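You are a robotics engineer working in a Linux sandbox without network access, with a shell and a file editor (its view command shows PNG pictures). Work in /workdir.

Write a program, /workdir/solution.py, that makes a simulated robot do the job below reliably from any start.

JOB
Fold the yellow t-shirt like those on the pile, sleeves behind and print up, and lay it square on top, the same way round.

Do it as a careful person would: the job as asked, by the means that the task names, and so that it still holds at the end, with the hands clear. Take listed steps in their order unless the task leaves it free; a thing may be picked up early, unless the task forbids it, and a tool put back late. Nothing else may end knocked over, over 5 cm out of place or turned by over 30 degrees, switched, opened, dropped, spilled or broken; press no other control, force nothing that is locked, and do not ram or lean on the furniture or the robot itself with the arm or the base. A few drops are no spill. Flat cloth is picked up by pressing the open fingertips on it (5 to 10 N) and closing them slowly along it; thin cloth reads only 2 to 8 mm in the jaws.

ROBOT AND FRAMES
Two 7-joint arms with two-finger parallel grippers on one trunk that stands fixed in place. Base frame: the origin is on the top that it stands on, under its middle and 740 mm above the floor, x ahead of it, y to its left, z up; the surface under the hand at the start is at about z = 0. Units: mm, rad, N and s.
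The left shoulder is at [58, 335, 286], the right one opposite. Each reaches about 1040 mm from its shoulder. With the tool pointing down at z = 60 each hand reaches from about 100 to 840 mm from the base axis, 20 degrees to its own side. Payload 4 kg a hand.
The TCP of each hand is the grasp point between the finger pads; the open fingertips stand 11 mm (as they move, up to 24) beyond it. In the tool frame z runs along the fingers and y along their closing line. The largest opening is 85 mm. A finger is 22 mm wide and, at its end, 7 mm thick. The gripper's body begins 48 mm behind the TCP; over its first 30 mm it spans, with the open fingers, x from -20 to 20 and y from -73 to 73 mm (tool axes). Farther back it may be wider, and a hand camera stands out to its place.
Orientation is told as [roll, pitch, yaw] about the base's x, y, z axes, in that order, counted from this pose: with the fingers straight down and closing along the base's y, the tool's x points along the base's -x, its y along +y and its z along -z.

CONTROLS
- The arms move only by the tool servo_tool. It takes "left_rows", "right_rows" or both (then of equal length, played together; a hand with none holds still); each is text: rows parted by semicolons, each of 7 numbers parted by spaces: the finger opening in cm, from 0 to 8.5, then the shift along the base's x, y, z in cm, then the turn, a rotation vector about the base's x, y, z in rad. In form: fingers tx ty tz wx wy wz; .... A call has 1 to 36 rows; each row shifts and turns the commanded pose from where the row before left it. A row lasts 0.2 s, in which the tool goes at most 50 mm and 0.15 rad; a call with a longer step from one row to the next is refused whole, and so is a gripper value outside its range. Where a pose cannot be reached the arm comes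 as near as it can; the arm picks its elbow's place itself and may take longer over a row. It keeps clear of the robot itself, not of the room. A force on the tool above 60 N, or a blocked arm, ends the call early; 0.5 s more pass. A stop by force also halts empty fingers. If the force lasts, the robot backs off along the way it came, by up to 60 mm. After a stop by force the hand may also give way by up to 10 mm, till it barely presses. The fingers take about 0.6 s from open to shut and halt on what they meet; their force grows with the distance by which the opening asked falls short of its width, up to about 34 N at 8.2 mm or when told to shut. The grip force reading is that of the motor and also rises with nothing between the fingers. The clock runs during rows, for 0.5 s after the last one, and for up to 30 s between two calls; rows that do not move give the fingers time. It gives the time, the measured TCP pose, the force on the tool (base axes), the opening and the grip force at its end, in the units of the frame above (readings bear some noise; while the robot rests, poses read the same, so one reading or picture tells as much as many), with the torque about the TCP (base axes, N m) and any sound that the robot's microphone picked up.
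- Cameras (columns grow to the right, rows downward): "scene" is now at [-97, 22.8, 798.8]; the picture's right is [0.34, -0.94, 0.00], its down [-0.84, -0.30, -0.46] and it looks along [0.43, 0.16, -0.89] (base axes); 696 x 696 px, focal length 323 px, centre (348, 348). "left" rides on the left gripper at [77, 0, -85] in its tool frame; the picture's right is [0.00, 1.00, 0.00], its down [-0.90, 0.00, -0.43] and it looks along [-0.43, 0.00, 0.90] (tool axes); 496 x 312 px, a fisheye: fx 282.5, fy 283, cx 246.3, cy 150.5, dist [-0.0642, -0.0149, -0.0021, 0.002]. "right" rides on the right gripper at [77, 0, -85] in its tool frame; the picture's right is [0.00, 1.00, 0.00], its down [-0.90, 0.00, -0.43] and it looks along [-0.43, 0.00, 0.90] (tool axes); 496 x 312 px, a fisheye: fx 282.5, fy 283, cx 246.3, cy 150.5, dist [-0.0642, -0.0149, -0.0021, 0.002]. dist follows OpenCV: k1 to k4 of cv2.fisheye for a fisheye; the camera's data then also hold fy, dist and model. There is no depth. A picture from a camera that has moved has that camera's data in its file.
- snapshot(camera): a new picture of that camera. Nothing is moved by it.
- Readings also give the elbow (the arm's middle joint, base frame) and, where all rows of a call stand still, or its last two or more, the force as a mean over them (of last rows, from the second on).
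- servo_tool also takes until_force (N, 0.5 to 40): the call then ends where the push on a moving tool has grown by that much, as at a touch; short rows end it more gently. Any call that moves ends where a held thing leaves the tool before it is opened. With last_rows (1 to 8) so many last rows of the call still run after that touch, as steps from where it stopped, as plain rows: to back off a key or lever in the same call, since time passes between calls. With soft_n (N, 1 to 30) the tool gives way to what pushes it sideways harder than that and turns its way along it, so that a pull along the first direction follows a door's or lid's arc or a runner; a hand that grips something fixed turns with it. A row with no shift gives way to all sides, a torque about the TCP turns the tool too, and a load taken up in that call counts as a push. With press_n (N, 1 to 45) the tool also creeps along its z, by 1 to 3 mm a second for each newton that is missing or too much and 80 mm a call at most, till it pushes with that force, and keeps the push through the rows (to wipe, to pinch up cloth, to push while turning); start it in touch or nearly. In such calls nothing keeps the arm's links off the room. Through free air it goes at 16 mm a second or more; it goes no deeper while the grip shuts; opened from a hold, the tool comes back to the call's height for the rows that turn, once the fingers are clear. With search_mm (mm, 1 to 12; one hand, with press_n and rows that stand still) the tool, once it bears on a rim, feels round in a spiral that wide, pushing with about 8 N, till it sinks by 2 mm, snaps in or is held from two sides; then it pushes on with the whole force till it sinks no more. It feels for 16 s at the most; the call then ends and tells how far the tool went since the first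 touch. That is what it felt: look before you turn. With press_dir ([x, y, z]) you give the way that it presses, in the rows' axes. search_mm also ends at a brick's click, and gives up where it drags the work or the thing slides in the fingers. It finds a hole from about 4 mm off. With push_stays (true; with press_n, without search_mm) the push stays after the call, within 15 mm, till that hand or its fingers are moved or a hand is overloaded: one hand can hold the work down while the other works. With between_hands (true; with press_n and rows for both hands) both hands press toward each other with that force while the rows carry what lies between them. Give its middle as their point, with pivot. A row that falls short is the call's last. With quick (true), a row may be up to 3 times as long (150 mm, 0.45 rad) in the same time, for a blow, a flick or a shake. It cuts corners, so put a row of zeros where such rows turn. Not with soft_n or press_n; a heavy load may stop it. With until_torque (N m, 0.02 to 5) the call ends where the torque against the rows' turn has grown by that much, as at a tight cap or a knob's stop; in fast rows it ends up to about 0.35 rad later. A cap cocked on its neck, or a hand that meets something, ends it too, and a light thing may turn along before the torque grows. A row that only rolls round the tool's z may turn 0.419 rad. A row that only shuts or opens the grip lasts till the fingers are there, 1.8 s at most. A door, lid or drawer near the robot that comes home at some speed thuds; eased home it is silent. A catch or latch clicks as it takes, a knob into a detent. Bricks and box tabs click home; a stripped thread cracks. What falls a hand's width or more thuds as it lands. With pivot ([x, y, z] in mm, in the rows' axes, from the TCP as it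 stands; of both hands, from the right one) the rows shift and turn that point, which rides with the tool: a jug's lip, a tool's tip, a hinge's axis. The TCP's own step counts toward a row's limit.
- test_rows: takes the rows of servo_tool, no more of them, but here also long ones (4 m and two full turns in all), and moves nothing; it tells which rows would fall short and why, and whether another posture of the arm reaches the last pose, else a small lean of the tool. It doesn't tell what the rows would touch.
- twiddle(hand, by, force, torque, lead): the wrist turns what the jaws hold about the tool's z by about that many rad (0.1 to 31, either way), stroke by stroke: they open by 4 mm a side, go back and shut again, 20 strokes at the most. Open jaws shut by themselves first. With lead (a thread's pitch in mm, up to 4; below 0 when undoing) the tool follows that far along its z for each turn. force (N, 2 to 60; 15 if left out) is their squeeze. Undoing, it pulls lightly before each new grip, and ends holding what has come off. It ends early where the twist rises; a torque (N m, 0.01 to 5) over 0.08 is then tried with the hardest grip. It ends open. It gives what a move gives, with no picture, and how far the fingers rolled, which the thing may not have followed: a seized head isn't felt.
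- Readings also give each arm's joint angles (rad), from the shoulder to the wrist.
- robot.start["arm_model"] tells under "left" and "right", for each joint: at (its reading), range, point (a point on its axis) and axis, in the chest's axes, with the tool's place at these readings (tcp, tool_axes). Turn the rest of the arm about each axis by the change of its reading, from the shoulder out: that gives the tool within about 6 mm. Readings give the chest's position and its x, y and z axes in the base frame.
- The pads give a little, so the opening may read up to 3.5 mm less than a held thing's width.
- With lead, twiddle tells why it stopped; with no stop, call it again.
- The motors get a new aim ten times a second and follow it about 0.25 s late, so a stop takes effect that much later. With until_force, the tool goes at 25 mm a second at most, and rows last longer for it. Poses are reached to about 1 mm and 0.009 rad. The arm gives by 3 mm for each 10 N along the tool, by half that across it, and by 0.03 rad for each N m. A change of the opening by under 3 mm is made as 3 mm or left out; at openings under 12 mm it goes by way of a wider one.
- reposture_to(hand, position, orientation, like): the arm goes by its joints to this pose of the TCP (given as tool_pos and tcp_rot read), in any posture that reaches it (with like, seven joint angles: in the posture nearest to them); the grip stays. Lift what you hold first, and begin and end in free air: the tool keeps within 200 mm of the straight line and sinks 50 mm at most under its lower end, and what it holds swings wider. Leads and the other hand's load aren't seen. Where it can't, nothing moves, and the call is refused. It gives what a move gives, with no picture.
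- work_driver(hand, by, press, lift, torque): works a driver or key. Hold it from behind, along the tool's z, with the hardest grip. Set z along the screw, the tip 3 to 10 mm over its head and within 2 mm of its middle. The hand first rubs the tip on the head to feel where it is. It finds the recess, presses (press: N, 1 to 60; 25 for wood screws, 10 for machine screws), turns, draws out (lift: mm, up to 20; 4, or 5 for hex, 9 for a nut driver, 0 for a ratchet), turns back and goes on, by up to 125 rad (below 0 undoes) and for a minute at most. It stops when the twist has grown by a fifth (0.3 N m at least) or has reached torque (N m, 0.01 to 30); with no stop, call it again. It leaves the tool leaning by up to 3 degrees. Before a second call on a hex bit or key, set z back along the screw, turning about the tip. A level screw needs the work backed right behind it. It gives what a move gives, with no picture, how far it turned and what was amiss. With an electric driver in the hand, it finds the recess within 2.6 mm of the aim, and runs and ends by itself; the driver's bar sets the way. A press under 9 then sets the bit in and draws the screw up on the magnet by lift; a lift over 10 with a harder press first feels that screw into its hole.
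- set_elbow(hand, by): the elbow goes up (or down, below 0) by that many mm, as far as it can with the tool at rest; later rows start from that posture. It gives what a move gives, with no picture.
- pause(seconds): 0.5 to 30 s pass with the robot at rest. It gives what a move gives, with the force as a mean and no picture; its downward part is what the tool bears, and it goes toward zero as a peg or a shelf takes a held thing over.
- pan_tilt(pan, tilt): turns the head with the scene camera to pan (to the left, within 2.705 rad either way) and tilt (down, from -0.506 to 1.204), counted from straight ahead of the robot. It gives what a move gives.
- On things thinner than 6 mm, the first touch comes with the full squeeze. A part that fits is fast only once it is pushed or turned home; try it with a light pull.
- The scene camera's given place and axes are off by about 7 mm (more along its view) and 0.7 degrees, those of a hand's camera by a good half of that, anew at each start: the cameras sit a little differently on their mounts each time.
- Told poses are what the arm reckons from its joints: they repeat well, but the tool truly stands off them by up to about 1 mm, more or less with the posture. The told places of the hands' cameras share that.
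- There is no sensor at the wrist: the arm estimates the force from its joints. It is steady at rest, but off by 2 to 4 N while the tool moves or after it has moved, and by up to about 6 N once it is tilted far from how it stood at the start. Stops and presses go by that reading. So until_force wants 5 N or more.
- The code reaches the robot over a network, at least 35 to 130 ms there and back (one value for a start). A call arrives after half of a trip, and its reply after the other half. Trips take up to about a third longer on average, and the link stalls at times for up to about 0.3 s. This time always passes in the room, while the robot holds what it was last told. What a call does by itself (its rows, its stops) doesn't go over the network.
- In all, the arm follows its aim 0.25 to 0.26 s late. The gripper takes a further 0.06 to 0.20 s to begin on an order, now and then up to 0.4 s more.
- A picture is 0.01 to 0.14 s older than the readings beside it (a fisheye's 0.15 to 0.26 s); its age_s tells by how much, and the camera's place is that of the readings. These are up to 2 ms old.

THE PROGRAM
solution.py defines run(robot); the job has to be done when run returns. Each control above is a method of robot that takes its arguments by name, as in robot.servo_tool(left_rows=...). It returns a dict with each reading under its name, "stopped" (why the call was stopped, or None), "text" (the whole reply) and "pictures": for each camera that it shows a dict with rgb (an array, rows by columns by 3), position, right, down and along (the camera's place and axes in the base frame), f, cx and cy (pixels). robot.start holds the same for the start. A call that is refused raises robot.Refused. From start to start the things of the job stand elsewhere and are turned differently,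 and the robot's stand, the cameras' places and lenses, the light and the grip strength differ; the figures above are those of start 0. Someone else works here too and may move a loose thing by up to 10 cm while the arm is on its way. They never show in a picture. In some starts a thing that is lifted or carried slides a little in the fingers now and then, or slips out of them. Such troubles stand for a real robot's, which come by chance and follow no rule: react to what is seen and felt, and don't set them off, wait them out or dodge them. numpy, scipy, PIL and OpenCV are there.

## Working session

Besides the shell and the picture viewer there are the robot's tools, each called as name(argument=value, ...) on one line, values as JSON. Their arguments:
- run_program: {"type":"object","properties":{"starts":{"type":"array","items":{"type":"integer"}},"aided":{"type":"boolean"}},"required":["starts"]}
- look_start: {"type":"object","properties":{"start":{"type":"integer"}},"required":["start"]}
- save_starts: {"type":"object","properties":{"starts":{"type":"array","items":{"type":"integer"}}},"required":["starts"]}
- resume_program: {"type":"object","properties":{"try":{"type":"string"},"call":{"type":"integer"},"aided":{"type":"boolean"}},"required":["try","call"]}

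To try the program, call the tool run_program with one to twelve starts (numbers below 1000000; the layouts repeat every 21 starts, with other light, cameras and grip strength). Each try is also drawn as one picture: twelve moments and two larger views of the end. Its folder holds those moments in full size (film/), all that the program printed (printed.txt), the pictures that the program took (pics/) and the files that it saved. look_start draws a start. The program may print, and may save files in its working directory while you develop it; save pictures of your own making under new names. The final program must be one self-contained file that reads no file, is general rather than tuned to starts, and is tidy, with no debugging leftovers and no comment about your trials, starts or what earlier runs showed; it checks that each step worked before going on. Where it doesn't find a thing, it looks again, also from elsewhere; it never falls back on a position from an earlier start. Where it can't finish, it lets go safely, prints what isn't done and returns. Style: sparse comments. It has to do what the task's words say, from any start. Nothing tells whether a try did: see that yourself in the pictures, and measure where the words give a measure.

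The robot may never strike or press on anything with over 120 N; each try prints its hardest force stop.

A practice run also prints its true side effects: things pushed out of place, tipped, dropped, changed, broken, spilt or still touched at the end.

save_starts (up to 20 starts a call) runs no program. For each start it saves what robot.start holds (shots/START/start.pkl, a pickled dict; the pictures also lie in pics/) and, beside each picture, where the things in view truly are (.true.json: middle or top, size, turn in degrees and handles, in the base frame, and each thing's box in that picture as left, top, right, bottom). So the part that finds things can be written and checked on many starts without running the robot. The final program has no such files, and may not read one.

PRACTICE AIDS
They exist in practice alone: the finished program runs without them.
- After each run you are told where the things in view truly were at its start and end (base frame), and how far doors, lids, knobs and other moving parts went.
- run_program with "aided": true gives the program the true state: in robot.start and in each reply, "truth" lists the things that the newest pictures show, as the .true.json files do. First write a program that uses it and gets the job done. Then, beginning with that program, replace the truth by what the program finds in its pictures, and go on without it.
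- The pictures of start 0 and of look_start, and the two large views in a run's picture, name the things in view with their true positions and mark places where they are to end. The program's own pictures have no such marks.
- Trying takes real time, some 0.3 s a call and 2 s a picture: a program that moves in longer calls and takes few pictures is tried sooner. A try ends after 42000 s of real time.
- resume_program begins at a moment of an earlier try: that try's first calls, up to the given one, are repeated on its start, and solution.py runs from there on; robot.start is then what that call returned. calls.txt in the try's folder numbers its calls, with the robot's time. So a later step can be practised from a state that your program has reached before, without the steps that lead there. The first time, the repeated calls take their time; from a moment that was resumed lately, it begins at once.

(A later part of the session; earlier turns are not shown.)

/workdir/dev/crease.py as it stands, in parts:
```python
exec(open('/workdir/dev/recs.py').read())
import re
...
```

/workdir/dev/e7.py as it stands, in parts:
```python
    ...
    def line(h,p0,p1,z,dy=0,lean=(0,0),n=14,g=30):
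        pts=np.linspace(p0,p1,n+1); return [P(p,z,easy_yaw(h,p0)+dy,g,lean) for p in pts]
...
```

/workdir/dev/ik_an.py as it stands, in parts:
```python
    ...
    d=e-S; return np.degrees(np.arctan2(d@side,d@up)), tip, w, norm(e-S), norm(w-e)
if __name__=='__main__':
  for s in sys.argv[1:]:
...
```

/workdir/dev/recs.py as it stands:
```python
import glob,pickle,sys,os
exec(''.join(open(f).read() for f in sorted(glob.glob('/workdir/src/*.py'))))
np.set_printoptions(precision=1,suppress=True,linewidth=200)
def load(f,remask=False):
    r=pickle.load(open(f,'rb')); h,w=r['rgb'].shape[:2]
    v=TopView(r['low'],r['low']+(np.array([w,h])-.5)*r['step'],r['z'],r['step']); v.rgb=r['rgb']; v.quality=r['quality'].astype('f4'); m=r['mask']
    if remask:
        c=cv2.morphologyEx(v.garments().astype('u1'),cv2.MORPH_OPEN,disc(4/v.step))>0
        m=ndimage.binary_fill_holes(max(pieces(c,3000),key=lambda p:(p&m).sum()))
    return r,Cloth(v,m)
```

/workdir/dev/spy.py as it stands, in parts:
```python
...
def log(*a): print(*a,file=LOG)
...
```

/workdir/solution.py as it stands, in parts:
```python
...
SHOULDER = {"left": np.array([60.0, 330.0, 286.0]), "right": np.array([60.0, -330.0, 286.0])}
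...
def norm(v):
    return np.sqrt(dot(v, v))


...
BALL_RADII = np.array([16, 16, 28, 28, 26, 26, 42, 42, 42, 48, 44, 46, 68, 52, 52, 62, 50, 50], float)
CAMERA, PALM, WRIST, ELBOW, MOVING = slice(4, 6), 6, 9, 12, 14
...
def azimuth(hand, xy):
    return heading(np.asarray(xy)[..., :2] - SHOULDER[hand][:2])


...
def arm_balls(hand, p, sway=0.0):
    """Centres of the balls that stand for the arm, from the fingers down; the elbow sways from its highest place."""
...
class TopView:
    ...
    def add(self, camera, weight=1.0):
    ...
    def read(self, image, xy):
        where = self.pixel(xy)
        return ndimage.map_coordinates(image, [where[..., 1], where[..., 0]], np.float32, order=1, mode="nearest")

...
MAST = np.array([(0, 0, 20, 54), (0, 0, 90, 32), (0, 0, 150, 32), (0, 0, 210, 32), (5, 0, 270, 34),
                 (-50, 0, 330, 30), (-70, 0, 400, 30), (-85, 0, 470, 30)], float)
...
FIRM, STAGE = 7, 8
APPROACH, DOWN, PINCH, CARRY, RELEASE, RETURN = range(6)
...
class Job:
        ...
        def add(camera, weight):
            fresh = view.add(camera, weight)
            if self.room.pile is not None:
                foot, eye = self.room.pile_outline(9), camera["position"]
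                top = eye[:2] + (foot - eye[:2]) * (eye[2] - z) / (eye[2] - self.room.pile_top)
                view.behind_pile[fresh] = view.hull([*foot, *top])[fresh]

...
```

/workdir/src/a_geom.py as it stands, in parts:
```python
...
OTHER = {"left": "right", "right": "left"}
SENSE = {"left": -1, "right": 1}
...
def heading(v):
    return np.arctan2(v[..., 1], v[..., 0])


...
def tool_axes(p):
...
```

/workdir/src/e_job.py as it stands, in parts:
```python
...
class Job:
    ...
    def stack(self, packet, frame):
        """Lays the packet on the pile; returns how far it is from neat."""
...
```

View /workdir/v/a.png

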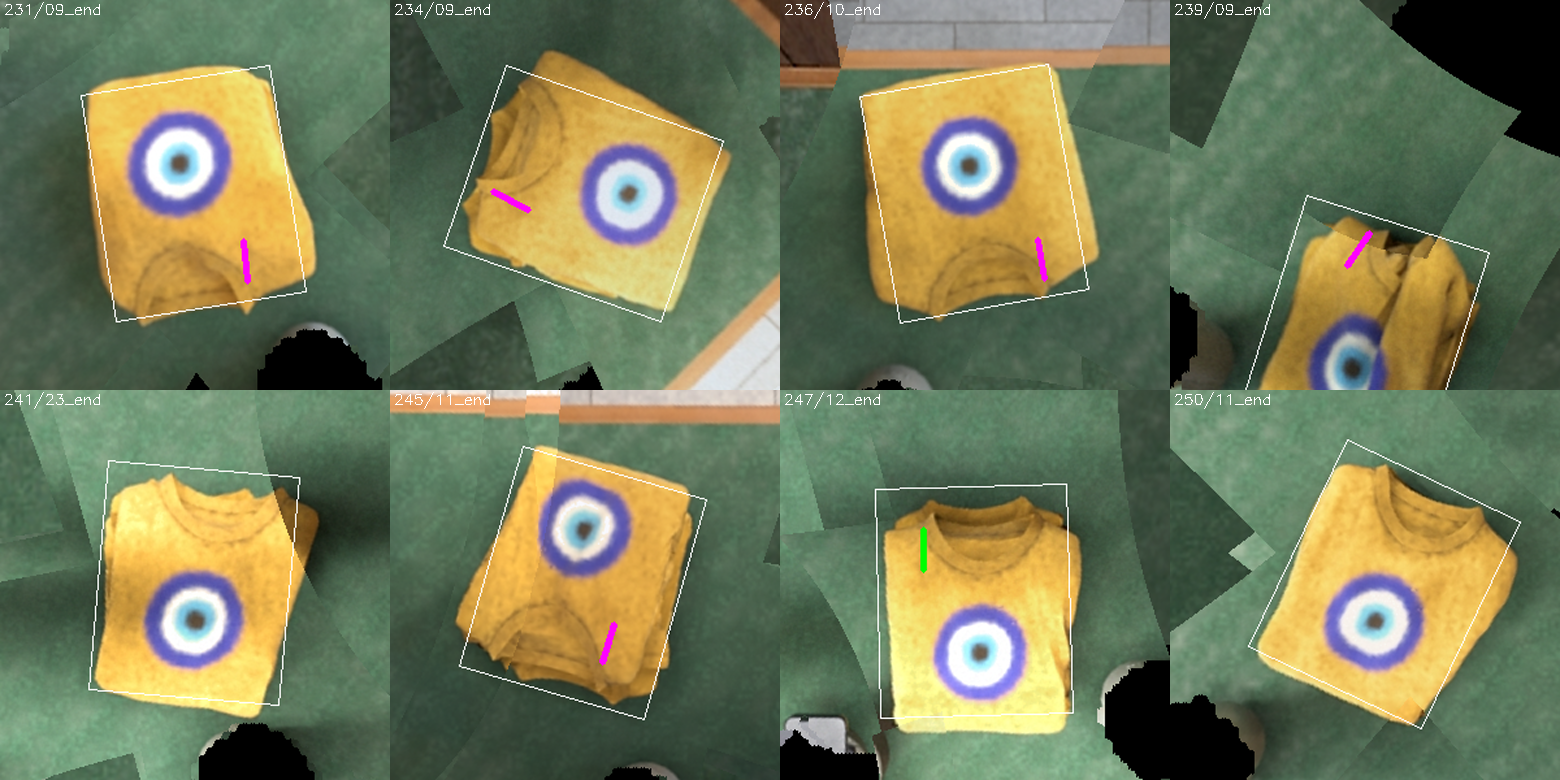

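```bash
cd /workdir && cat dev/stages.py; for s in 231 234 236 241 245 247 250; do echo "-- $s"; grep -E '^(HANG|PILE|== stack)' runs/025_start$s/log.txt | grep -B2 -A4 'HANG shut' | cut -c1-150 | grep -v '== '; done; python3 dev/crease.py 025
```

```text
# stages.py RUN start:first ... -> v/a.png: flat, F1, strip, packet (rows) turned collar up
import sys,pickle,cv2,numpy as np,glob
run=sys.argv[1]; rows=[]; sc=float(sys.argv[2])
for a in sys.argv[3:]:
    s,k=a.split(':'); k=int(k); ims=[]
    for j in range(4):
        f=glob.glob(f'/workdir/runs/{run}_start{s}/{k+j:02d}_shirt.pkl')
        w=(500,380,260,260)[j]
        if not f: ims.append(np.zeros((int(480*sc),int(w*sc),3),'u1')); continue
        r=pickle.load(open(f[0],'rb')); t=r['truth']
        if j==0:
            h=np.array(t['own_corners'])[:2,:2].mean(0); n=np.array(t['neck'][:2]); v=(n-h)/np.linalg.norm(n-h); u=np.array([-v[1],v[0]])
        u0=(-250,-130,-130,-130)[j]
        U,V=np.meshgrid(u0+np.arange(int(w*sc))/sc,460-np.arange(int(480*sc))/sc)
        P=((h+U[...,None]*u+V[...,None]*v-r['low'])/r['step']).astype('f4'); im=cv2.remap(r['rgb'][...,::-1].copy(),P[...,0],P[...,1],cv2.INTER_CUBIC)
        px=lambda p:(int((np.dot(np.array(p[:2])-h,u)-u0)*sc),int((460-np.dot(np.array(p[:2])-h,v))*sc))
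        for i,p in enumerate(t['own_corners']+[t['neck']]): cv2.circle(im,px(p),3,[(0,0,255),(0,0,255),(255,255,0),(255,255,0),(255,255,255)][i],1)
        for hd,at,out,end in r['marks']: cv2.line(im,px(at),px(at+out*38),(0,255,0) if hd=='left' else (255,0,255),2)
        cv2.putText(im,f'{s}/{k+j}',(3,14),0,.45,(255,255,255),1); ims.append(im)
    rows.append(np.hstack(ims))
if len(rows)%2: rows.append(rows[0]*0)
cv2.imwrite('/workdir/v/a.png',np.vstack([np.hstack(rows[i:i+2]) for i in range(0,len(rows),2)]) if sc<.7 else np.vstack(rows))
-- 231
PILE [258.8 446.5] 189.0 match 0.58 r 90.0 off [ 5.1 38.6] 0.0
HANG shut bar 86 z 11 [ 21 150   3] [ -8 153  -2] [-56 105   9] [20 98 -1] [  8 190  -9]
HANG leg bar 90 z 301 [ -19   21 -176] [  19   21 -179] [ -46    7 -140] [  18   -6 -147] [  21  -16 -222]
HANG leg bar 89 z 303 [ -28   21 -184] [  32   21 -185] [ -42   13 -146] [  10   -3 -161] [  21  -14 -223]
HANG leg bar 88 z 56 [ -40 -159  -13] [  32 -154  -11] [ -34 -141   -4] [   5 -157    6] [  24 -215  -13]
-- 234
PILE [ 408.1 -425.8] 71.0 match 0.71 r 89.7 off [-3.1 38.9] 1.0
HANG shut bar 127 z 8 [-10 175  -4] [ 52 168  -1] [36 92  3] [-46  69  14] [  4 173  -6]
HANG leg bar 129 z 288 [ -32   22 -182] [  38   21 -198] [  38   11 -126] [-46  15 -96] [   1   -4 -200]
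HANG leg bar 127 z 292 [ -27   12 -185] [  70   20 -200] [  60   10 -130] [-44   9 -99] [   9  -12 -199]
HANG leg bar 128 z 60 [ -25 -145   -9] [  81 -162   -7] [  70 -114    0] [-35 -96 -10] [  22 -182  -16]
-- 236
PILE [306.1 248.9] 190.0 match 0.61 r 90.9 off [ 1.2 40.3] -1.0
HANG shut bar 116 z 10 [-16 165   3] [ 42 155  -1] [-20  84   9] [-73 119  -5] [  7 190  -8]
HANG leg bar 120 z 293 [ -21   25 -179] [  70   10 -175] [  -9   17 -149] [ -57  -18 -157] [  16    0 -213]
HANG leg bar 117 z 295 [ -22   24 -179] [  72    6 -178] [  -2   13 -153] [ -56  -20 -159] [  20   -2 -213]
HANG leg bar 117 z 55 [ -23 -161    1] [  70 -144   -3] [  -8 -146   -5] [ -69 -153   10] [   7 -205  -12]
-- 241
PILE [ 258.6 -268.3] 355.0 match 0.63 r 90.0 off [-3.5 38.7] -1.0
HANG shut bar 101 z 9 [  61 -169   -3] [ -16 -169   -5] [  32 -110    6] [ -7 -96   2] [  -2 -173   -7]
HANG leg bar 99 z 288 [  34   -6 -197] [ -68  -12 -195] [   9  -13 -144] [ -25    9 -125] [ -22   28 -194]
HANG leg bar 100 z 291 [  29  -10 -201] [ -82  -30 -194] [   3  -21 -147] [ -28   -1 -127] [ -24   14 -195]
HANG leg bar 98 z 57 [ 27 158 -11] [-92 148  -5] [ -5 131  -4] [-37 115   7] [-34 181 -14]
-- 245
PILE [299.8 376.4] 164.0 match 0.70 r 89.7 off [-2.4 40.6] 1.0
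HANG shut bar 135 z 12 [-21 178   0] [ 20 174  -5] [-49  94   6] [-38  74   0] [ 17 173 -10]
HANG leg bar 138 z 291 [ -38   24 -192] [  61   14 -197] [ -49    3 -128] [ -34   -1 -103] [  14  -31 -194]
HANG leg bar 135 z 295 [ -32   34 -194] [  77   23 -195] [ -37    7 -141] [ -26    5 -109] [  19  -22 -194]
HANG leg bar 136 z 55 [ -52 -158    3] [  79 -175   -9] [ -35 -118   10] [-24 -99   3] [  14 -181  -10]
-- 247
PILE [ 177.6 -143.5] 1.5 match 0.68 r 86.6 off [-4.4 35.3] 0.5
HANG shut bar 129 z 8 [  53 -171   -3] [ -20 -181   -3] [ 44 -77  13] [-17 -97  -3] [  -5 -168   -6]
HANG leg bar 130 z 284 [  37   -6 -188] [ -29  -18 -187] [  49  -12 -111] [ -12    7 -128] [   5    7 -195]
HANG leg bar 128 z 290 [  39   -8 -194] [ -28   -6 -194] [  48  -14 -120] [ -10   12 -133] [   1   16 -196]
HANG leg bar 129 z 57 [ 34 139  13] [-49 156  -5] [ 36 100  -6] [-21 107  12] [ -7 175 -14]
-- 250
PILE [ 237.8 -519.4] 334.5 match 0.57 r 90.0 off [ 2.2 39.6] -1.5
HANG shut bar 87 z 8 [  28 -181   -4] [ -26 -171   -3] [ -5 -89  15] [ 67 -85   7] [   6 -179   -6]
HANG leg bar 92 z 292 [  65  -12 -192] [ -70  -12 -203] [ -26  -14 -141] [  63   -5 -120] [   0   16 -205]
HANG leg bar 93 z 297 [  50    0 -201] [ -83  -19 -205] [ -34   -5 -152] [  60    4 -125] [   2   20 -205]
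HANG leg bar 91 z 57 [ 55 162  -5] [-92 142  -7] [-22 143  -2] [ 56 106   1] [ -1 189 -14]
45 [12.32, -8.83, -0.06, 0.54] 8.6 6.6
220 [6.06, -6.05, -0.17, 0.16] 9.1 6.8
305 [2.93, -6.35, -0.2, 0.3] 10.1 7.2
380 [5.06, -6.44, -0.21, -0.03] 9.4 6.1
[  0.5 206.4 161.    8.4   3.   -0.2   1.5] [ 0.5 21.6  2.   8.6  9.1 10.1  9.4]
```

```bash
cd /workdir && python3 dev/stages.py 025 0.62 231:5 234:5 236:5 241:18 245:6 247:7 250:6 231:14 237:7 239:17 232:14 243:7
```

```text
(no output)
```

View /workdir/v/a.png

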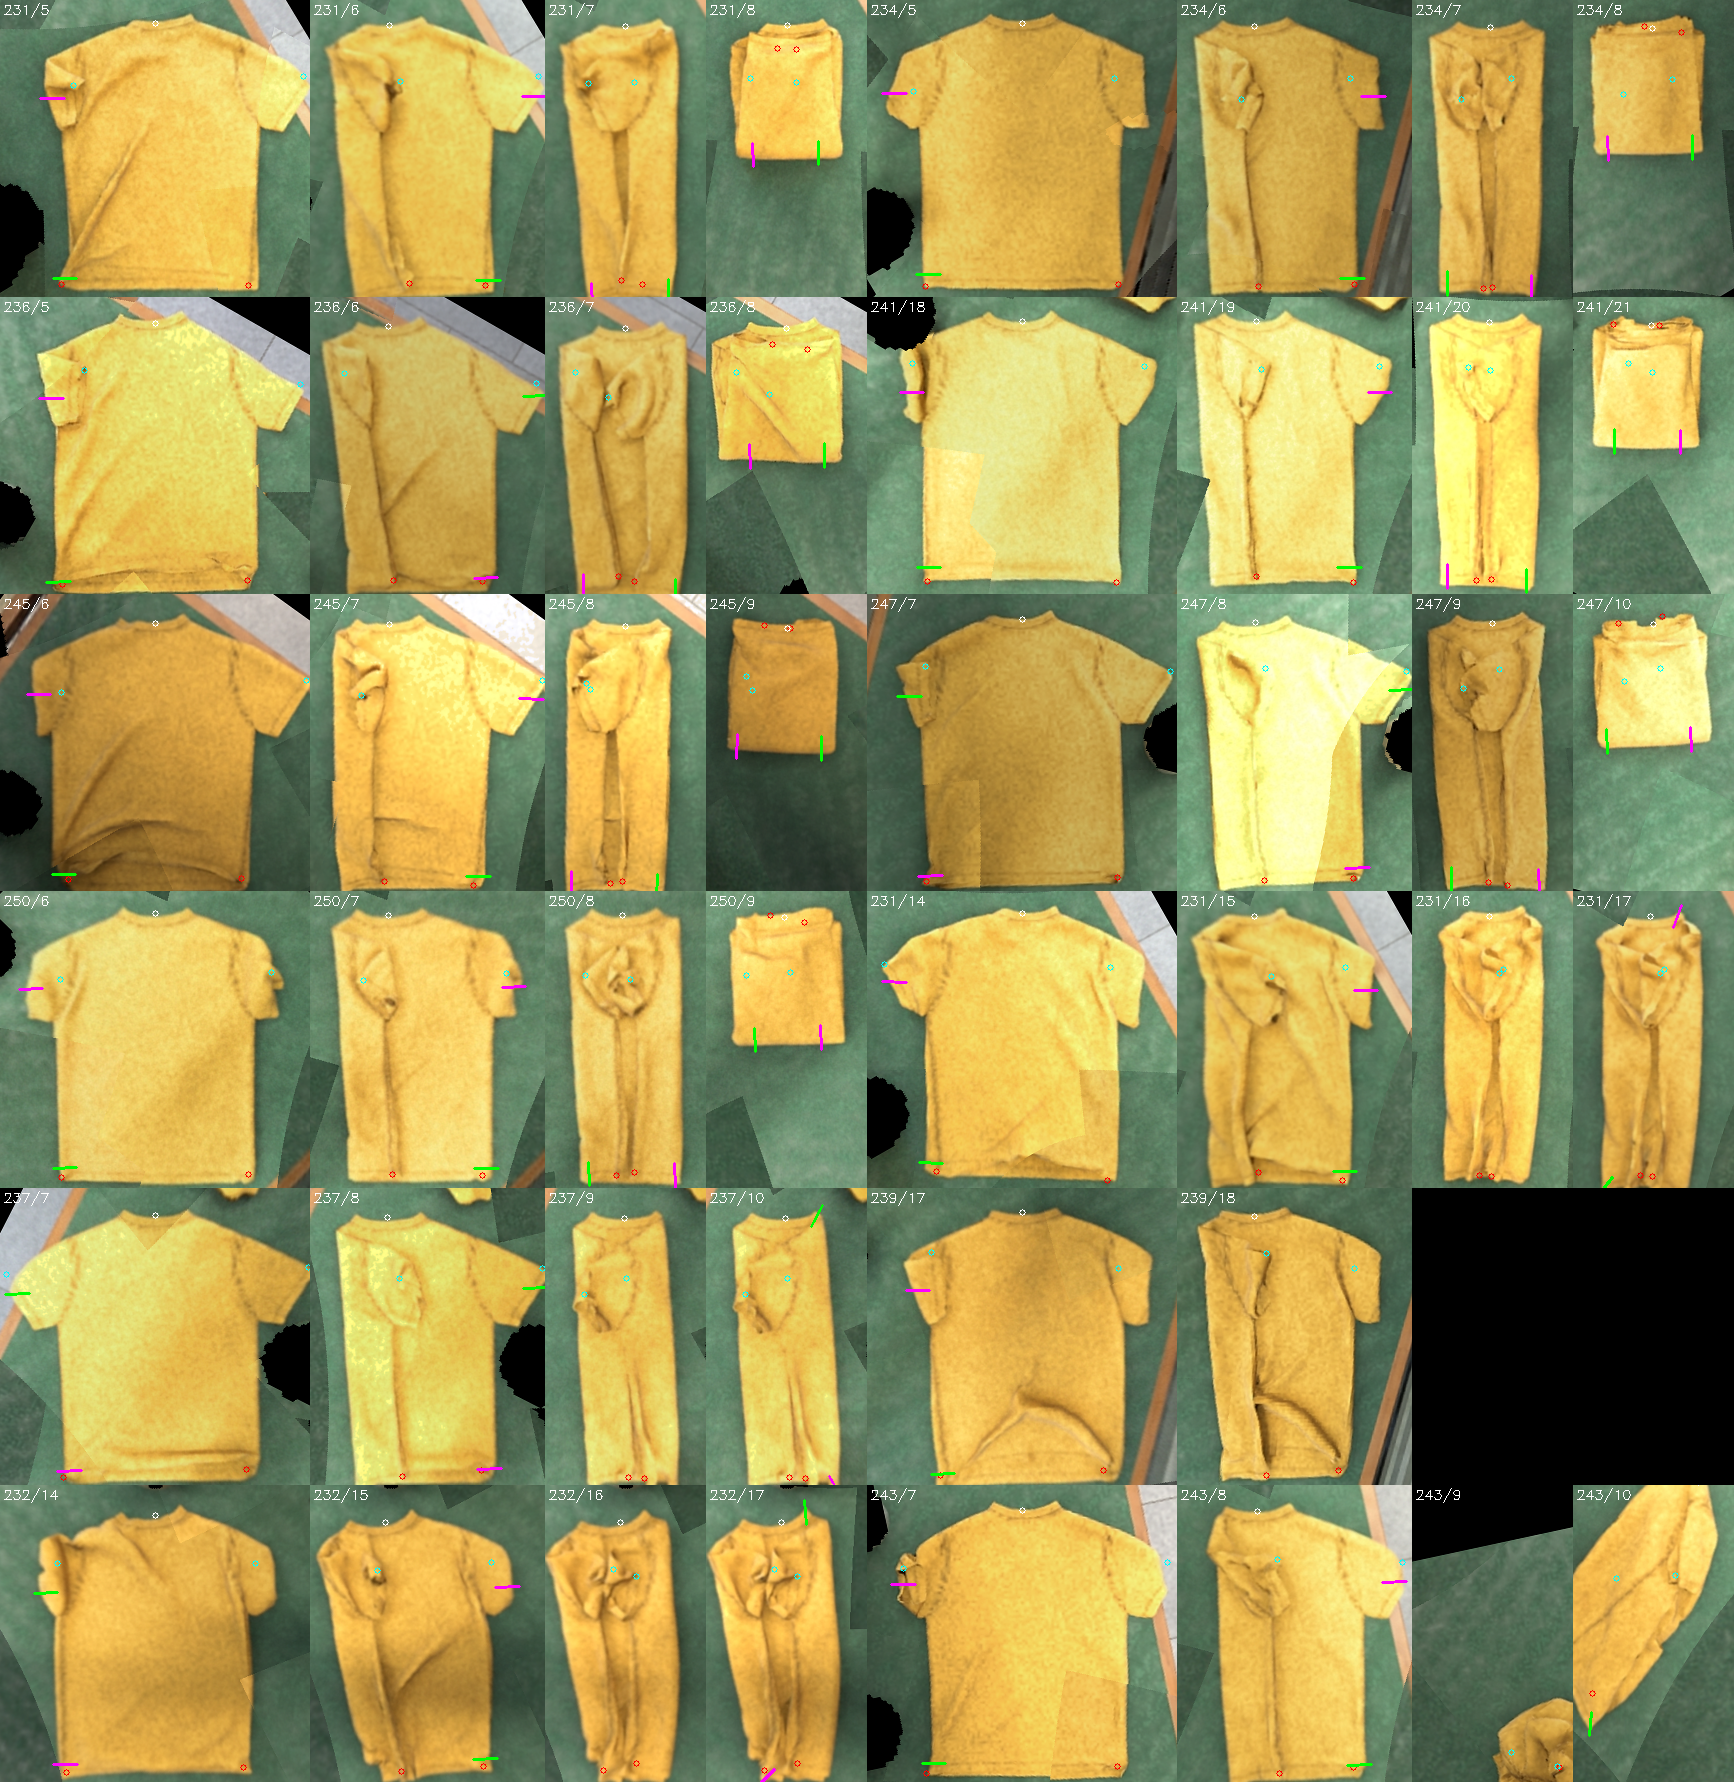

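```bash
cd /workdir && cat > dev/hang.py <<'EOF'
import glob,re,sys,numpy as np
np.set_printoptions(precision=1,suppress=True,linewidth=200)
Z=[]
for run in sys.argv[1:]:
  for d in sorted(glob.glob(f'/workdir/runs/{run}_start*')):
    H=[]
    for l in open(d+'/log.txt'):
        if l.startswith('PILE') and 'off' in l: off=[float(x) for x in re.findall(r'-?[\d.]+',l.split('off')[1])]
        if l.startswith('HANG'):
            if 'shut' in l: H=[]
            H.append((float(l.split()[3]),np.array([[int(x) for x in m.split()] for m in re.findall(r'\[(.*?)\]',l)])))
        if l.startswith('== RESULT') and H and H[0][0]>20 and 'box' in l:
            s=-np.sign(H[0][1][4,1]); box=np.array(eval(l.split('box')[1].split('own')[0])); neck=eval(l.split('neck')[1].split('top')[0])
            top=box[box[:,1]>0]; bot=box[box[:,1]<0]; top=top[top[:,0].argsort()]; bot=bot[bot[:,0].argsort()]
            if len(top)!=2: H=[]; continue
            z=[H[0][0],s*H[0][1][4,0],s*H[1][1][4,0],s*H[-2][1][4,0],s*H[-1][1][4,0],abs(H[0][1][4,1]),abs(H[-1][1][4,1]),*neck,top[:,0].mean(),np.ptp(top[:,0]),bot[:,0].mean(),np.ptp(bot[:,0]),bot[:,1].mean(),bot[1,1]-bot[0,1],top[1,1]-top[0,1],*off]
            Z.append(z); print(d[14:].replace('_start',' ').ljust(8),*[f'{x:5.0f}' for x in z]); H=[]
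print(' '*8,*[x.rjust(5) for x in 'bar shut hang over end vsh vend nu nv topc topw botc botw botv botdv topdv offu offv offa'.split()])
print('mean    ',*[f'{x:5.1f}' for x in np.mean(Z,0)]);print('sd      ',*[f'{x:5.1f}' for x in np.std(Z,0)])
EOF
python3 dev/hang.py 020 021 022 023 024 025
```

```text
020 169    127    -5     1    -2     4   183   206    -1   115     4   167    -5   160  -104    -8     0     1    36     0
020 170    130     8     2     1    -4   163   183     2   102     5   178    10   149   -98     2     6    -6    36    -0
020 171    123    11     7    15     9   174   184     9    90    -6   167    -1   156  -108    -2     4    -1    40     0
020 173    122    -3     4     9    -2   179   198     3   108   -21   206    12   157  -104    -2    35    -5    34     0
020 175    127    13    23    12     1   171   183     5    99    11   200    -1   146  -100    11    25    -3    31     0
020 177    136   -28   -33   -39   -44   166   182   -32    99    -6   223     2   162  -102    -5    -2   -11    35    -1
020 177    112   -11    -8   -19   -27   169   181   -11    94     1   156    14   149  -110     4     7   -12    35    -1
020 180    132    -7    -8   -10    -7   176   192    -8    99    -8   177    -2   162  -106    -2     3     0    36     1
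020 184    137   -17   -17   -15   -27   165   179   -39    83    -9   184   -20   171  -114    -3   -23     9    39    -0
020 184    128   -18   -12   -18   -21   188   196   -21    96     0   151   -14   162  -116    -8   -16     6    40    -1
020 188    133     1     7     5     1   176   192    -1   100     4   210     0   147  -110     4    -4    -4    33     2
021 189    128    -4    -9    -5   -17   178   189     1    99     7   186    -2   146  -106    -8    -2    -2    36    -2
021 193    122    -9    21     8    13   171   192    26   107    16   159     6   142   -98    -7    -6    -3    42    -0
021 199     98   -14   -18   -26   -46   176   188   -48    95   -30   141    -4   132  -112     8     6    -0    36     0
021 202    118   -10   -11   -10    -8   178   189    16    96    13   164    -6   148  -106   -34   -10    -6    42    -2
021 203    133    13     9     8     7   176   188     5    99     5   192    -2   159  -108    -1   -15     3    38     1
021 205    132    18    10     7     5   165   175     2    91   -10   177    10   155   -98    14    26    -2    37     0
021 206    131    20    19    18    25   175   181    32    88    18   187    -0   149  -112   -18    -6     1    34    -3
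021 208    109     0   -11    -7   -34   175   196   -33   111   -28   159     0   135   -96    15    20     0    35    -2
022 206    142    20    33   188   162     7   184   188   -65   -47    76   166   151  -100    50    51     5    34     5
025 231     86    -8   -21   -21   -24   190   215   -22   112    -8   201    -7   156  -108    11    12     5    39     0
025 234    127    -4    -1    -9   -22   173   182   -30    82   -25   192     3   164  -120    15    17    -3    39     1
025 236    116    -7   -16   -20    -7   190   205     1   105     4   223    -2   177  -114    -3    -5     1    40    -1
025 241    101    -2   -22   -24   -34   173   181   -19    87   -14   185     6   149  -117    16     7    -4    39    -1
025 245    135   -17   -14   -19   -14   173   181    -9    85   -13   178    -0   147  -120     5     0    -2    41     1
025 247    129    -5     5     1    -7   168   175   -10    73    -8   194    -0   155  -125     2    15    -4    35     0
025 250     87     6     0     2    -1   179   189     3    88    -8   191     0   162  -111    -4     3     2    40    -2
           bar  shut  hang  over   end   vsh  vend    nu    nv  topc  topw  botc  botw  botv botdv topdv  offu  offv  offa
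mean     122.3  -2.2  -2.2   1.1  -4.4 168.8 188.4   0.3  90.3  -5.7 178.7   6.0 153.6 -108.2   1.9   5.5  -1.3  37.1  -0.2
sd        14.4  12.2  15.3  39.2  36.9  32.5   9.4  41.3  32.0  14.8  28.6  32.1   9.8   7.4  14.2  15.9   4.6   2.8   1.5
```

```bash
cd /workdir && cat dev/harn.py; cat > dev/nos.py <<'EOF'
exec(open('/workdir/dev/recs.py').read())
import re,collections
def records(runs):
  for run in runs:
    for f in sorted(glob.glob(f'/workdir/runs/{run}_start*/no*.pk')):
        paths,q,text=pickle.load(open(f,'rb'))
        P={h:p[p[:,STAGE]<RETURN] for h,p in paths.items()}; n=len(next(iter(P.values())))-1
        keep=np.unique(np.linspace(0,n-1,min(n,33)).round().astype(int))+1
        K={h:p[np.r_[0,keep]] for h,p in P.items()}
        cnt=1+np.max([np.abs(np.diff(p[:,3]))/2 for p in K.values()],0).astype(int); node_of=np.repeat(np.arange(1,len(cnt)+1),cnt)
        for m in re.finditer(r'(left|right) hand would fall short: rows? ([\d, ]+) \(row (\d+): ([^;]*); short by ([\d.]+) mm and ([\d.]+)',text):
            h=m.group(1); bad=sorted({node_of[int(x)-1] for x in m.group(2).split(',')})
            yield f,h,K[h],bad,m.group(4),float(m.group(5)),float(m.group(6)),q[h]
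if __name__=='__main__':
  C=collections.Counter(); seen=set()
  for f,h,K,bad,why,mm,rad,q in records(sys.argv[1:]):
    C[why]+=1; p=K[bad[0]]; key=(f.split('/')[3],h,*np.round(p[:3]/25),*np.round(p[3:6]*3))
    if key in seen: continue
    seen.add(key); b=arm_balls(h,p); s=b[WRIST]-SHOULDER[h]
    g=(norm(b[:WRIST+1,None,:2]-SHOULDER[h][:2])[:,0]-BALL_RADII[:WRIST+1]); gm=(norm(b[:MOVING,None]-MAST[:,:3])-MAST[:,3]).min(1)-BALL_RADII[:MOVING]
    print(f.split('/')[3][9:],h[0],why[-16:],f'{mm:.0f} {rad:.2f} st{p[8]:.0f} n{len(bad)} r {norm(p[:2]-SHOULDER[h][:2]):.0f} z {p[2]:.0f} yaw {p[3]-azimuth(h,p):.1f} wr {norm(s[:2]):.0f} wz {s[2]:.0f} own {g.min():.0f}/{g.argmin()} mast {gm.min():.0f}')
  print(C)
EOF
python3 dev/nos.py 022 023 024 025 > /tmp/nos.txt; wc -l /tmp/nos.txt; tail -1 /tmp/nos.txt; shuf -n 60 --random-source=/workdir/solution.py /tmp/nos.txt | sort -k3,5 -k1,1 | cut -c1-120
```

```text
# python3 -i style harness: exec(open('dev/harn.py').read()); job=make(n)
import sys,os
os.environ['OMP_NUM_THREADS']='1'; os.environ['OPENBLAS_NUM_THREADS']='1'
def make(n):
    src=open('/workdir/dev/sim.py').read().replace("n=int(sys.argv[1])",f"n={n}").replace("M['run'](Mock(n))","")
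    g={}; exec(src,g); globals().update({k:v for k,v in g.items() if not k.startswith('__')})
    job=Job(Spy(Mock(n))); job.take_bearings(); job.arms.go_home(); job.layout=Layout(job.room); return job
268 /tmp/nos.txt
Counter({"the arm would meet the robot's body": 369, 'the arm would meet the other arm': 175, 'joint 4 at its end (1 is at the shoulder)': 4, 'joint 1 at its end (1 is at the shoulder)': 2, 'joint 6 at its end (1 is at the shoulder)': 1})
232 l at the shoulder) 69 0.63 st3 n6 r 79 z 85 yaw 0.3 wr 269 wz 53 own 73/1 mast 25
239 r at the shoulder) 22 0.14 st3 n3 r 82 z 456 yaw 0.5 wr 141 wz 499 own 60/3 mast 218
210 r et the other arm 28 0.17 st3 n11 r 666 z 295 yaw 0.3 wr 610 wz 258 own 562/9 mast 196
215 l et the other arm 45 0.23 st0 n3 r 621 z 94 yaw -2.2 wr 594 wz 129 own 523/4 mast 18
215 l et the other arm 46 0.16 st3 n10 r 739 z 465 yaw 2.0 wr 529 wz 402 own 481/9 mast 181
215 r et the other arm 24 0.04 st3 n1 r 344 z 217 yaw 0.5 wr 329 wz 262 own 281/9 mast 315
215 r et the other arm 25 0.05 st3 n2 r 263 z 460 yaw 0.1 wr 183 wz 497 own 135/9 mast 245
224 l et the other arm 24 0.00 st3 n1 r 653 z 89 yaw 0.6 wr 653 wz 137 own 603/3 mast 134
229 l et the other arm 14 0.02 st0 n1 r 683 z 96 yaw 1.1 wr 693 wz 131 own 620/3 mast 118
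231 l et the other arm 25 0.05 st3 n1 r 171 z 292 yaw 0.5 wr 250 wz 330 own 149/3 mast 258
231 l et the other arm 38 0.00 st3 n1 r 165 z 245 yaw 0.6 wr 203 wz 291 own 128/3 mast 234
231 l et the other arm 71 0.00 st3 n1 r 216 z 188 yaw -2.3 wr 216 wz 236 own 120/4 mast 266
231 r et the other arm 23 0.05 st3 n2 r 701 z 291 yaw -2.5 wr 597 wz 305 own 549/9 mast 164
231 r et the other arm 29 0.07 st3 n2 r 695 z 292 yaw 0.3 wr 620 wz 327 own 572/9 mast 134
234 l et the other arm 35 0.12 st3 n1 r 703 z 293 yaw 0.7 wr 592 wz 320 own 544/9 mast 197
234 r et the other arm 8 0.00 st3 n1 r 430 z 512 yaw -1.7 wr 352 wz 550 own 304/9 mast 228
236 l et the other arm 21 0.00 st4 n1 r 565 z 105 yaw 2.8 wr 531 wz 127 own 440/5 mast 97
236 r et the other arm 14 0.05 st3 n1 r 177 z 137 yaw -0.0 wr 299 wz 161 own 171/0 mast 320
237 r et the other arm 62 0.49 st0 n1 r 421 z 93 yaw 2.6 wr 380 wz 138 own 299/5 mast 37
245 l et the other arm 38 0.00 st3 n1 r 191 z 250 yaw -2.6 wr 385 wz 235 own 169/4 mast 363
247 l et the other arm 68 0.12 st3 n1 r 187 z 157 yaw 0.7 wr 267 wz 195 own 160/3 mast 292
247 l et the other arm 88 0.17 st3 n1 r 185 z 158 yaw -0.0 wr 277 wz 193 own 177/0 mast 267
210 l the robot's body 33 0.07 st3 n4 r 90 z 292 yaw -1.7 wr 158 wz 327 own 39/2 mast 210
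210 l the robot's body 94 0.54 st3 n6 r 110 z 292 yaw -2.0 wr 302 wz 277 own 104/2 mast 305
213 l the robot's body 12 0.04 st3 n5 r 333 z 17 yaw -0.1 wr 350 wz 55 own 297/6 mast 17
213 l the robot's body 28 0.04 st1 n3 r 296 z 8 yaw 0.8 wr 320 wz 54 own 247/3 mast 7
213 l the robot's body 31 0.04 st1 n3 r 291 z 10 yaw 0.4 wr 395 wz 39 own 275/1 mast 2
216 l the robot's body 22 0.05 st3 n10 r 646 z 156 yaw -0.5 wr 427 wz 64 own 379/9 mast 157
216 l the robot's body 62 0.19 st3 n11 r 611 z 143 yaw 2.3 wr 464 wz 140 own 416/9 mast 153
221 r the robot's body 11 0.09 st4 n2 r 596 z 35 yaw -0.4 wr 444 wz 40 own 396/9 mast 105
222 l the robot's body 27 0.02 st1 n2 r 338 z 9 yaw 0.5 wr 389 wz 52 own 307/3 mast 6
222 r the robot's body 27 0.04 st1 n1 r 321 z 8 yaw -0.5 wr 342 wz 55 own 281/2 mast 10
224 l the robot's body 22 0.12 st4 n2 r 590 z 35 yaw 0.8 wr 430 wz 42 own 382/9 mast 58
224 l the robot's body 28 0.04 st1 n2 r 406 z 9 yaw 2.1 wr 380 wz 52 own 315/5 mast 6
224 r the robot's body 22 0.00 st4 n2 r 74 z 33 yaw 1.1 wr 259 wz 1 own 56/1 mast 21
232 r the robot's body 26 0.12 st4 n2 r 618 z 34 yaw -0.3 wr 460 wz 41 own 412/9 mast 115
234 l the robot's body 10 0.05 st4 n2 r 586 z 29 yaw 1.2 wr 552 wz 72 own 504/9 mast 133
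235 r the robot's body 10 0.09 st4 n2 r 85 z 70 yaw -1.8 wr 278 wz 55 own 73/0 mast 280
235 r the robot's body 11 0.00 st4 n2 r 84 z 72 yaw 1.4 wr 283 wz 47 own 71/1 mast 273
235 r the robot's body 11 0.10 st4 n2 r 84 z 70 yaw -1.7 wr 282 wz 53 own 72/0 mast 282
235 r the robot's body 14 0.12 st4 n2 r 84 z 72 yaw -1.7 wr 283 wz 47 own 71/0 mast 293
235 r the robot's body 78 0.12 st4 n1 r 86 z 149 yaw -2.1 wr 245 wz 156 own 71/2 mast 275
235 r the robot's body 81 0.16 st4 n1 r 88 z 151 yaw 1.0 wr 259 wz 136 own 67/3 mast 279
236 l the robot's body 23 0.12 st3 n2 r 629 z 55 yaw 2.0 wr 555 wz 90 own 507/9 mast 136
236 l the robot's body 73 0.35 st3 n9 r 620 z 134 yaw 2.3 wr 393 wz 92 own 345/9 mast 71
237 l the robot's body 12 0.04 st1 n4 r 573 z 12 yaw 2.2 wr 493 wz 16 own 445/9 mast 120
237 l the robot's body 19 0.10 st0 n3 r 367 z 118 yaw 2.1 wr 560 wz 100 own 350/1 mast -10
237 l the robot's body 36 0.00 st3 n1 r 95 z 245 yaw -0.9 wr 172 wz 280 own 55/2 mast 251
237 l the robot's body 5 0.02 st1 n5 r 572 z 14 yaw -0.9 wr 471 wz -39 own 423/9 mast 110
237 l the robot's body 5 0.04 st3 n2 r 91 z 292 yaw -1.1 wr 163 wz 327 own 43/2 mast 248
237 l the robot's body 64 0.33 st0 n2 r 367 z 112 yaw -0.1 wr 525 wz 116 own 364/0 mast -2
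237 l the robot's body 64 0.42 st0 n5 r 367 z 114 yaw -0.4 wr 562 wz 99 own 361/0 mast -5
237 l the robot's body 7 0.02 st0 n2 r 611 z 96 yaw 1.2 wr 637 wz 121 own 551/3 mast 151
237 r the robot's body 13 0.07 st4 n2 r 70 z 38 yaw 2.3 wr 276 wz 13 own 62/1 mast 110
237 r the robot's body 29 0.05 st1 n2 r 301 z 9 yaw -0.7 wr 337 wz 56 own 258/2 mast -1
237 r the robot's body 84 0.05 st1 n1 r 86 z 15 yaw -1.0 wr 269 wz -18 own 63/0 mast 229
241 r the robot's body 35 0.05 st4 n1 r 84 z 149 yaw -2.3 wr 242 wz 156 own 71/0 mast 265
241 r the robot's body 6 0.00 st4 n3 r 91 z 63 yaw -1.7 wr 263 wz 60 own 76/0 mast 277
247 l the robot's body 16 0.12 st4 n2 r 74 z 38 yaw 1.9 wr 292 wz -6 own 62/1 mast 74
250 r the robot's body 5 0.00 st4 n2 r 293 z 19 yaw -0.0 wr 293 wz 67 own 245/9 mast 11
```

```bash
cd /workdir && cat > /tmp/t.py <<'EOF'
__name__='x'; exec(open('/workdir/dev/nos.py').read())
im=np.full((900,1500,3),255,'u1'); seen=set()
def gaps(h,p):
    b=arm_balls(h,p); o=[]
    for c,n in ((SHOULDER[h][:2],WRIST),(SHOULDER[OTHER[h]][:2],MOVING),(np.zeros(2),MOVING)):
        g=np.hypot(norm(b[:n,:2]-c),np.maximum(b[:n,2]-286,0))-BALL_RADII[:n]; i=g.argmin(); o.append((g[i],b[i,2],i,heading(b[i,:2]-c)))
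    return o
R=[r for r in records(['020','021','022','023','024','025']) if 'body' in r[4]]
for f,h,K,bad,why,mm,rad,q in R:
    for i in range(1,bad[0]):
        for k,(g,z,j,a) in enumerate(gaps(h,K[i])):
            if g<160: cv2.circle(im,(int(k*500+g*3),int(880-z*2)),2,(0,160,0),-1)
for f,h,K,bad,why,mm,rad,q in R:
    o=gaps(h,K[bad[0]]); k=np.argmin([o[0][0],o[1][0],o[2][0]+20]); g,z,j,a=o[k]
    if g>160: print('far',f,h,np.array(o)[:,0],mm); continue
    cv2.line(im,(int(k*500+g*3),int(880-z*2)),(int(k*500+(g+min(mm,30))*3),int(880-z*2)),(180,180,255),1); cv2.putText(im,str(j),(int(k*500+g*3)-3,int(880-z*2)+3),0,.35,(0,0,255),1)
for k in range(3):
    for g in range(0,160,20): cv2.putText(im,str(g),(k*500+g*3,895),0,.4,(0,0,0),1); cv2.line(im,(k*500+g*3,0),(k*500+g*3,880),(225,225,225),1)
for z in range(0,440,50): cv2.putText(im,str(z),(0,880-2*z),0,.4,(0,0,0),1)
cv2.imwrite('/workdir/v/a.png',im)
EOF
python3 /tmp/t.py | head
```

```text
(no output)
```

View /workdir/v/a.png

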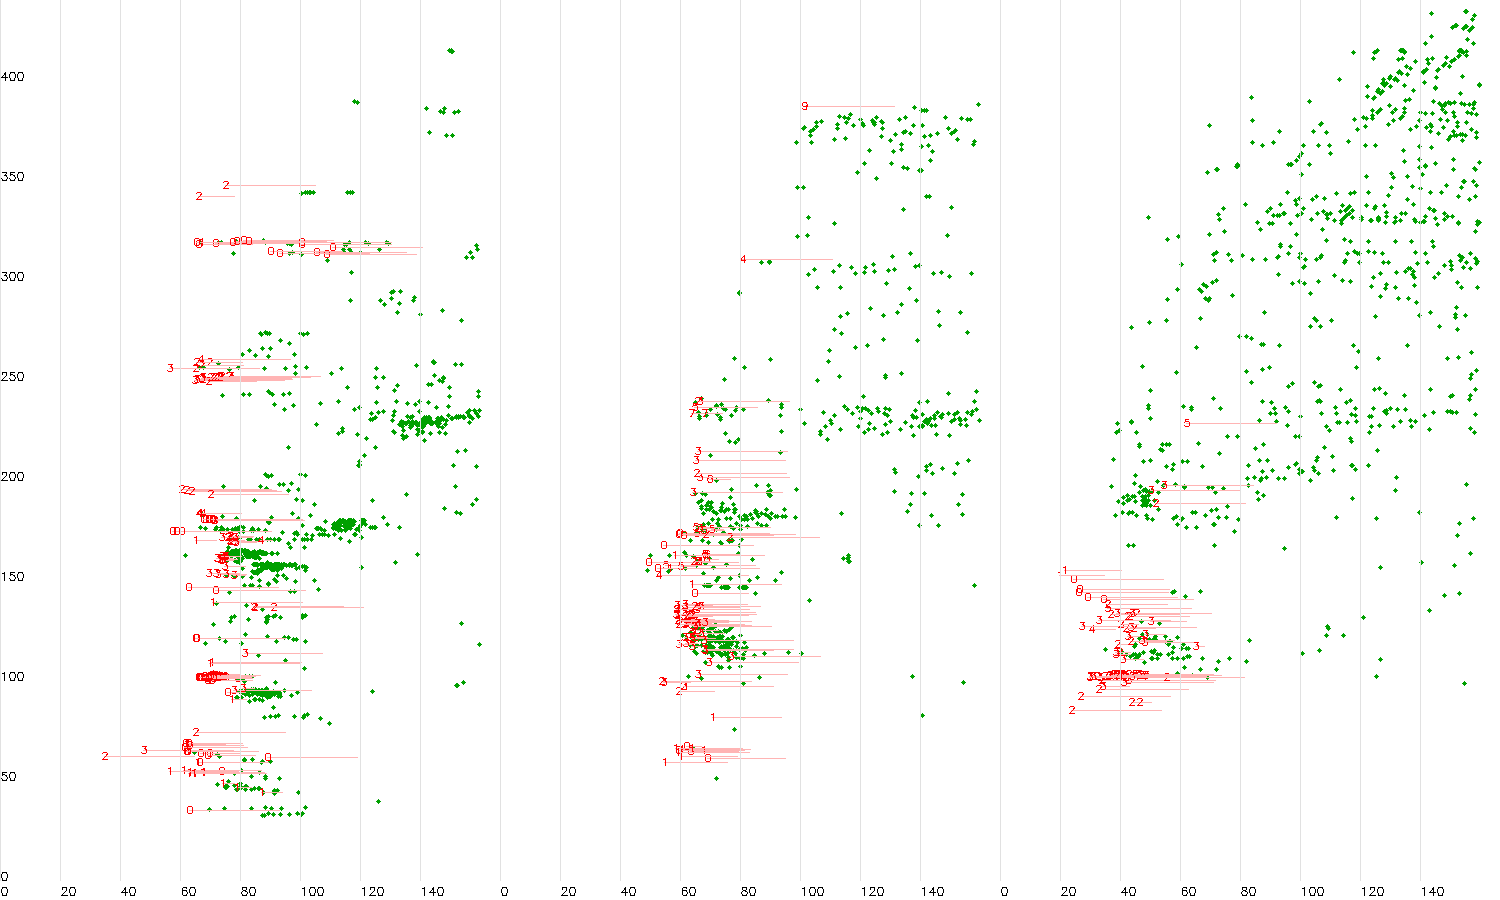

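```bash
cd /workdir && cat > /tmp/t.py <<'EOF'
__name__='x'; exec(open('/workdir/dev/nos.py').read())
R=[r for r in records(['020','021','022','023','024','025']) if 'body' in r[4]]
ok=[];no=[];bd=[];seen=set()
def add(L,h,p,tag):
    key=(tag,h,*np.round(p[:3]/6),*np.round(p[3:6]*6))
    if key not in seen: seen.add(key); L.append(np.r_[p[:7],SENSE[h]])
for f,h,K,bad,why,mm,rad,q in R:
    i=bad[0]
    for j in range(1,i): add(ok,h,K[j],0)
    add(no,h,K[i],1); tcp=lambda p:p[:3]-24*tool_axes(p)[2]; L=norm(tcp(K[i])-tcp(K[i-1]))
    if mm<L*.9: add(bd,h,K[i]+(K[i-1]-K[i])*mm/L,2)
ok,no,bd=map(np.array,(ok,no,bd)); print(len(ok),len(no),len(bd))
def gap(P,a):
    pb,pr,kb,ky,kr,cr,br,mr,palm,jo,ky2,kb2=a; x,y,z=tool_axes(P); t=P[:,:3]; j=(P[:,6:7]/2*jo+3+42*(1-jo))*y; cam=t-122*z+80*x
    B=np.stack([t-pb*z+j,t-pb*z-j,t-kb*z+ky*y,t-kb*z-ky*y,cam+26*y,cam-26*y,t-150*z,t-210*z,t-275*z,t-kb2*z+ky2*y,t-kb2*z-ky2*y],1); r=np.array([pr,pr,kr,kr,cr,cr,palm,palm,palm,kr,kr])
    g=[(np.hypot(norm(B[...,:2]-c),np.maximum(B[...,2]-286,0))-r-R_).min(1) for c,R_ in (((60,330),br),((60,-330),br),((0,0),mr))]
    return np.min(g,0)
a0=np.array([28,16,95,42,28,26,72,50,42,1,42,95.])
def res(a): return np.r_[np.minimum(gap(ok,a),0),np.maximum(gap(no,a),0),.4*(gap(bd,a)-4),(a-a0)*np.r_[[.05]*9,3,.05,.05]]
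print('before ok<0',(gap(ok,a0)<-2).sum(),'no>0',(gap(no,a0)>2).sum(),np.percentile(gap(bd,a0),[5,25,50,75,95]),np.percentile(gap(no,a0),[50,75,90,95]))
for s in range(3):
  r=optimize.least_squares(res,a0+np.random.default_rng(s).normal(size=12)*np.r_[[5]*9,.1,5,15],loss='cauchy',f_scale=3); a=r.x
  print(a.round(1),r.cost,'ok<0',(gap(ok,a)<-2).sum(),'no>0',(gap(no,a)>2).sum(),np.percentile(gap(bd,a),[5,25,50,75,95]),np.percentile(gap(no,a),[50,75,90,95]))
g=gap(no,a); print(np.c_[no[g>5],g[g>5]][:30])
EOF
python3 /tmp/t.py
```

```text
7294 353 278
before ok<0 162 no>0 51 [-17.5  -6.9  -1.8   4.    9.8] [-5.9 -1.   4.5  9.1]
[36.4 19.9 71.6 69.3  3.1 15.2 59.2 42.2 53.   0.2 42.  95. ] 1127.9555054584218 ok<0 26 no>0 63 [-11.4  -0.1   1.9   3.9   7.5] [-2.5  0.6  4.1  6.4]
[19.3  6.4 53.5 17.1 31.8  9.4 60.5 37.8 50.   0.1 40.  84.5] 961.609168547611 ok<0 13 no>0 60 [-9.5 -0.6  2.2  3.7  7. ] [-2.2  0.6  3.2  6.8]
[162.8 -42.8  84.6  47.7  27.5  17.8  57.3  36.4  54.1  -7.4  32.5  40.7] 1042.9303884564447 ok<0 20 no>0 59 [-8.4 -0.6  1.8  4.1  7.5] [-2.5  0.5  3.4  6.9]
[[ 153.9  399.8  286.1   -1.     0.    -0.2    0.    -1.    16.7]
 [ 153.9  399.8  285.2   -1.4   -0.2   -0.1    0.    -1.    26. ]
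 [ 143.1  391.8  285.    -1.4   -0.1   -0.1    0.    -1.     8.8]
 [ 157.3  308.4  287.2   -1.6   -0.2   -0.2    0.    -1.     5.1]
 [  26.   -80.9   94.2   -2.3    0.1    0.2   38.    -1.     6.5]
 [  89.6   14.4    8.    -0.7   -0.1    0.1   38.    -1.     6.4]
 [  88.3  -13.7    8.     0.7   -0.1   -0.1   38.     1.     6.3]
 [ 151.   388.6   36.3   -0.8   -0.5   -0.1    0.    -1.    15.4]
 [ 150.7  331.8   37.1   -2.1   -0.6    0.     0.    -1.     9.3]
 [ 123.5  419.6  291.8   -1.1   -0.5   -0.4    0.    -1.    38.6]
 [ 123.6  419.6  289.8   -1.1   -0.1   -0.1    0.    -1.    16.9]
 [  88.6   -2.3   20.5    1.2   -0.4   -0.2    0.    -1.    13.1]
 [ 150.8 -347.4  166.5   -2.4   -0.6   -0.5    0.    -1.    10.2]
 [  96.8  -11.5    8.7    1.    -0.1   -0.1   38.     1.     7.8]
 [  86.7   -7.     8.7   -1.    -0.1    0.1   38.    -1.     6.5]
 [  84.1   -8.4    9.7   -1.    -0.2    0.2   38.    -1.     9. ]
 [  88.4  -35.9    8.     0.6   -0.1   -0.1   38.     1.     6.6]
 [  91.8    3.7    8.7   -1.    -0.1    0.1   38.    -1.     7.3]
 [ -13.4  -99.1   98.     0.    -0.2    0.2   37.    -1.    10.2]
 [ -20.6 -100.6   94.3    0.4   -0.1    0.1   37.    -1.     9.6]
 [ 182.   -10.3  281.7    0.1    0.8   -1.     0.     1.    47.6]
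 [ 138.   469.1   98.4   -0.8   -0.4    0.5   44.     1.    14.4]
 [ 138.   469.1   99.8   -0.8   -0.2    0.5   44.     1.     7.6]
 [  80.8  -33.3   30.4    0.7   -0.2    0.    24.     1.     7.2]]
```

```bash
cd /workdir && cat >> /tmp/t.py <<'EOF'
np.set_printoptions(precision=2)
print('235');n=0
for f,h,K,bad,why,mm,rad,q in R:
    if '025_start235' in f and n<5: n+=1; print(K[bad[0]-1:bad[0]+1,:7],gap(K[bad[0]-1:bad[0]+1],a),gap(K[bad[0]-1:bad[0]+1],a0),mm)
EOF
python3 /tmp/t.py | sed -n '/^235/,$p'; python3 - <<'EOF'
import pickle,numpy as np
np.set_printoptions(precision=1,suppress=True)
for n in (0,4):
    s=pickle.load(open(f'/workdir/shots/{n}/start.pkl','rb')); print(s['chest position'],np.array(s['arm_model']['right']['point'])[:2].tolist(),np.array(s['arm_model']['left']['point'])[:2].tolist())
EOF
```

```text
235
[[ 156.48 -312.65   63.     -1.52   -0.5     0.25   24.  ]
 [ 142.66 -313.38   71.67   -1.52   -0.62    0.25   24.  ]] [ 2.41 -5.07] [ 5.04 -0.97] 14.0
[[ 156.11 -305.66   63.     -1.52   -0.5     0.25   24.  ]
 [ 142.29 -306.39   71.67   -1.52   -0.62    0.25   24.  ]] [ 2.65 -4.85] [ 4.25 -0.39] 13.0
[[ 156.88 -321.37   63.     -1.52   -0.5     0.25   24.  ]
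 [ 143.05 -322.11   71.67   -1.52   -0.62    0.25   24.  ]] [ 2.85 -4.54] [ 6.61 -0.96] 13.0
[[ 156.64 -312.65   64.67    1.62   -0.62    0.25   24.  ]
 [ 142.66 -313.38   71.67    1.62   -0.62    0.25   24.  ]] [ 8.93 -5.07] [13.02 -0.97] 11.0
[[ 144.5  -313.46   70.67   -1.87   -0.62    0.     24.  ]
 [ 144.68 -313.46  148.74   -1.87   -0.5     0.     24.  ]] [ 2.26 -3.63] [ 3.68 -0.73] 78.0
[-0.1, 0.0, 285.6] [[60.0, -330.0, -128.3], [64.1, -333.5, 0.0]] [[60.0, 330.0, -128.3], [57.7, 334.8, 0.0]]
[0.0, -0.0, 285.9] [[60.0, -330.0, -128.3], [59.6, -335.4, 0.0]] [[60.0, 330.0, -128.3], [59.7, 335.4, 0.0]]
```

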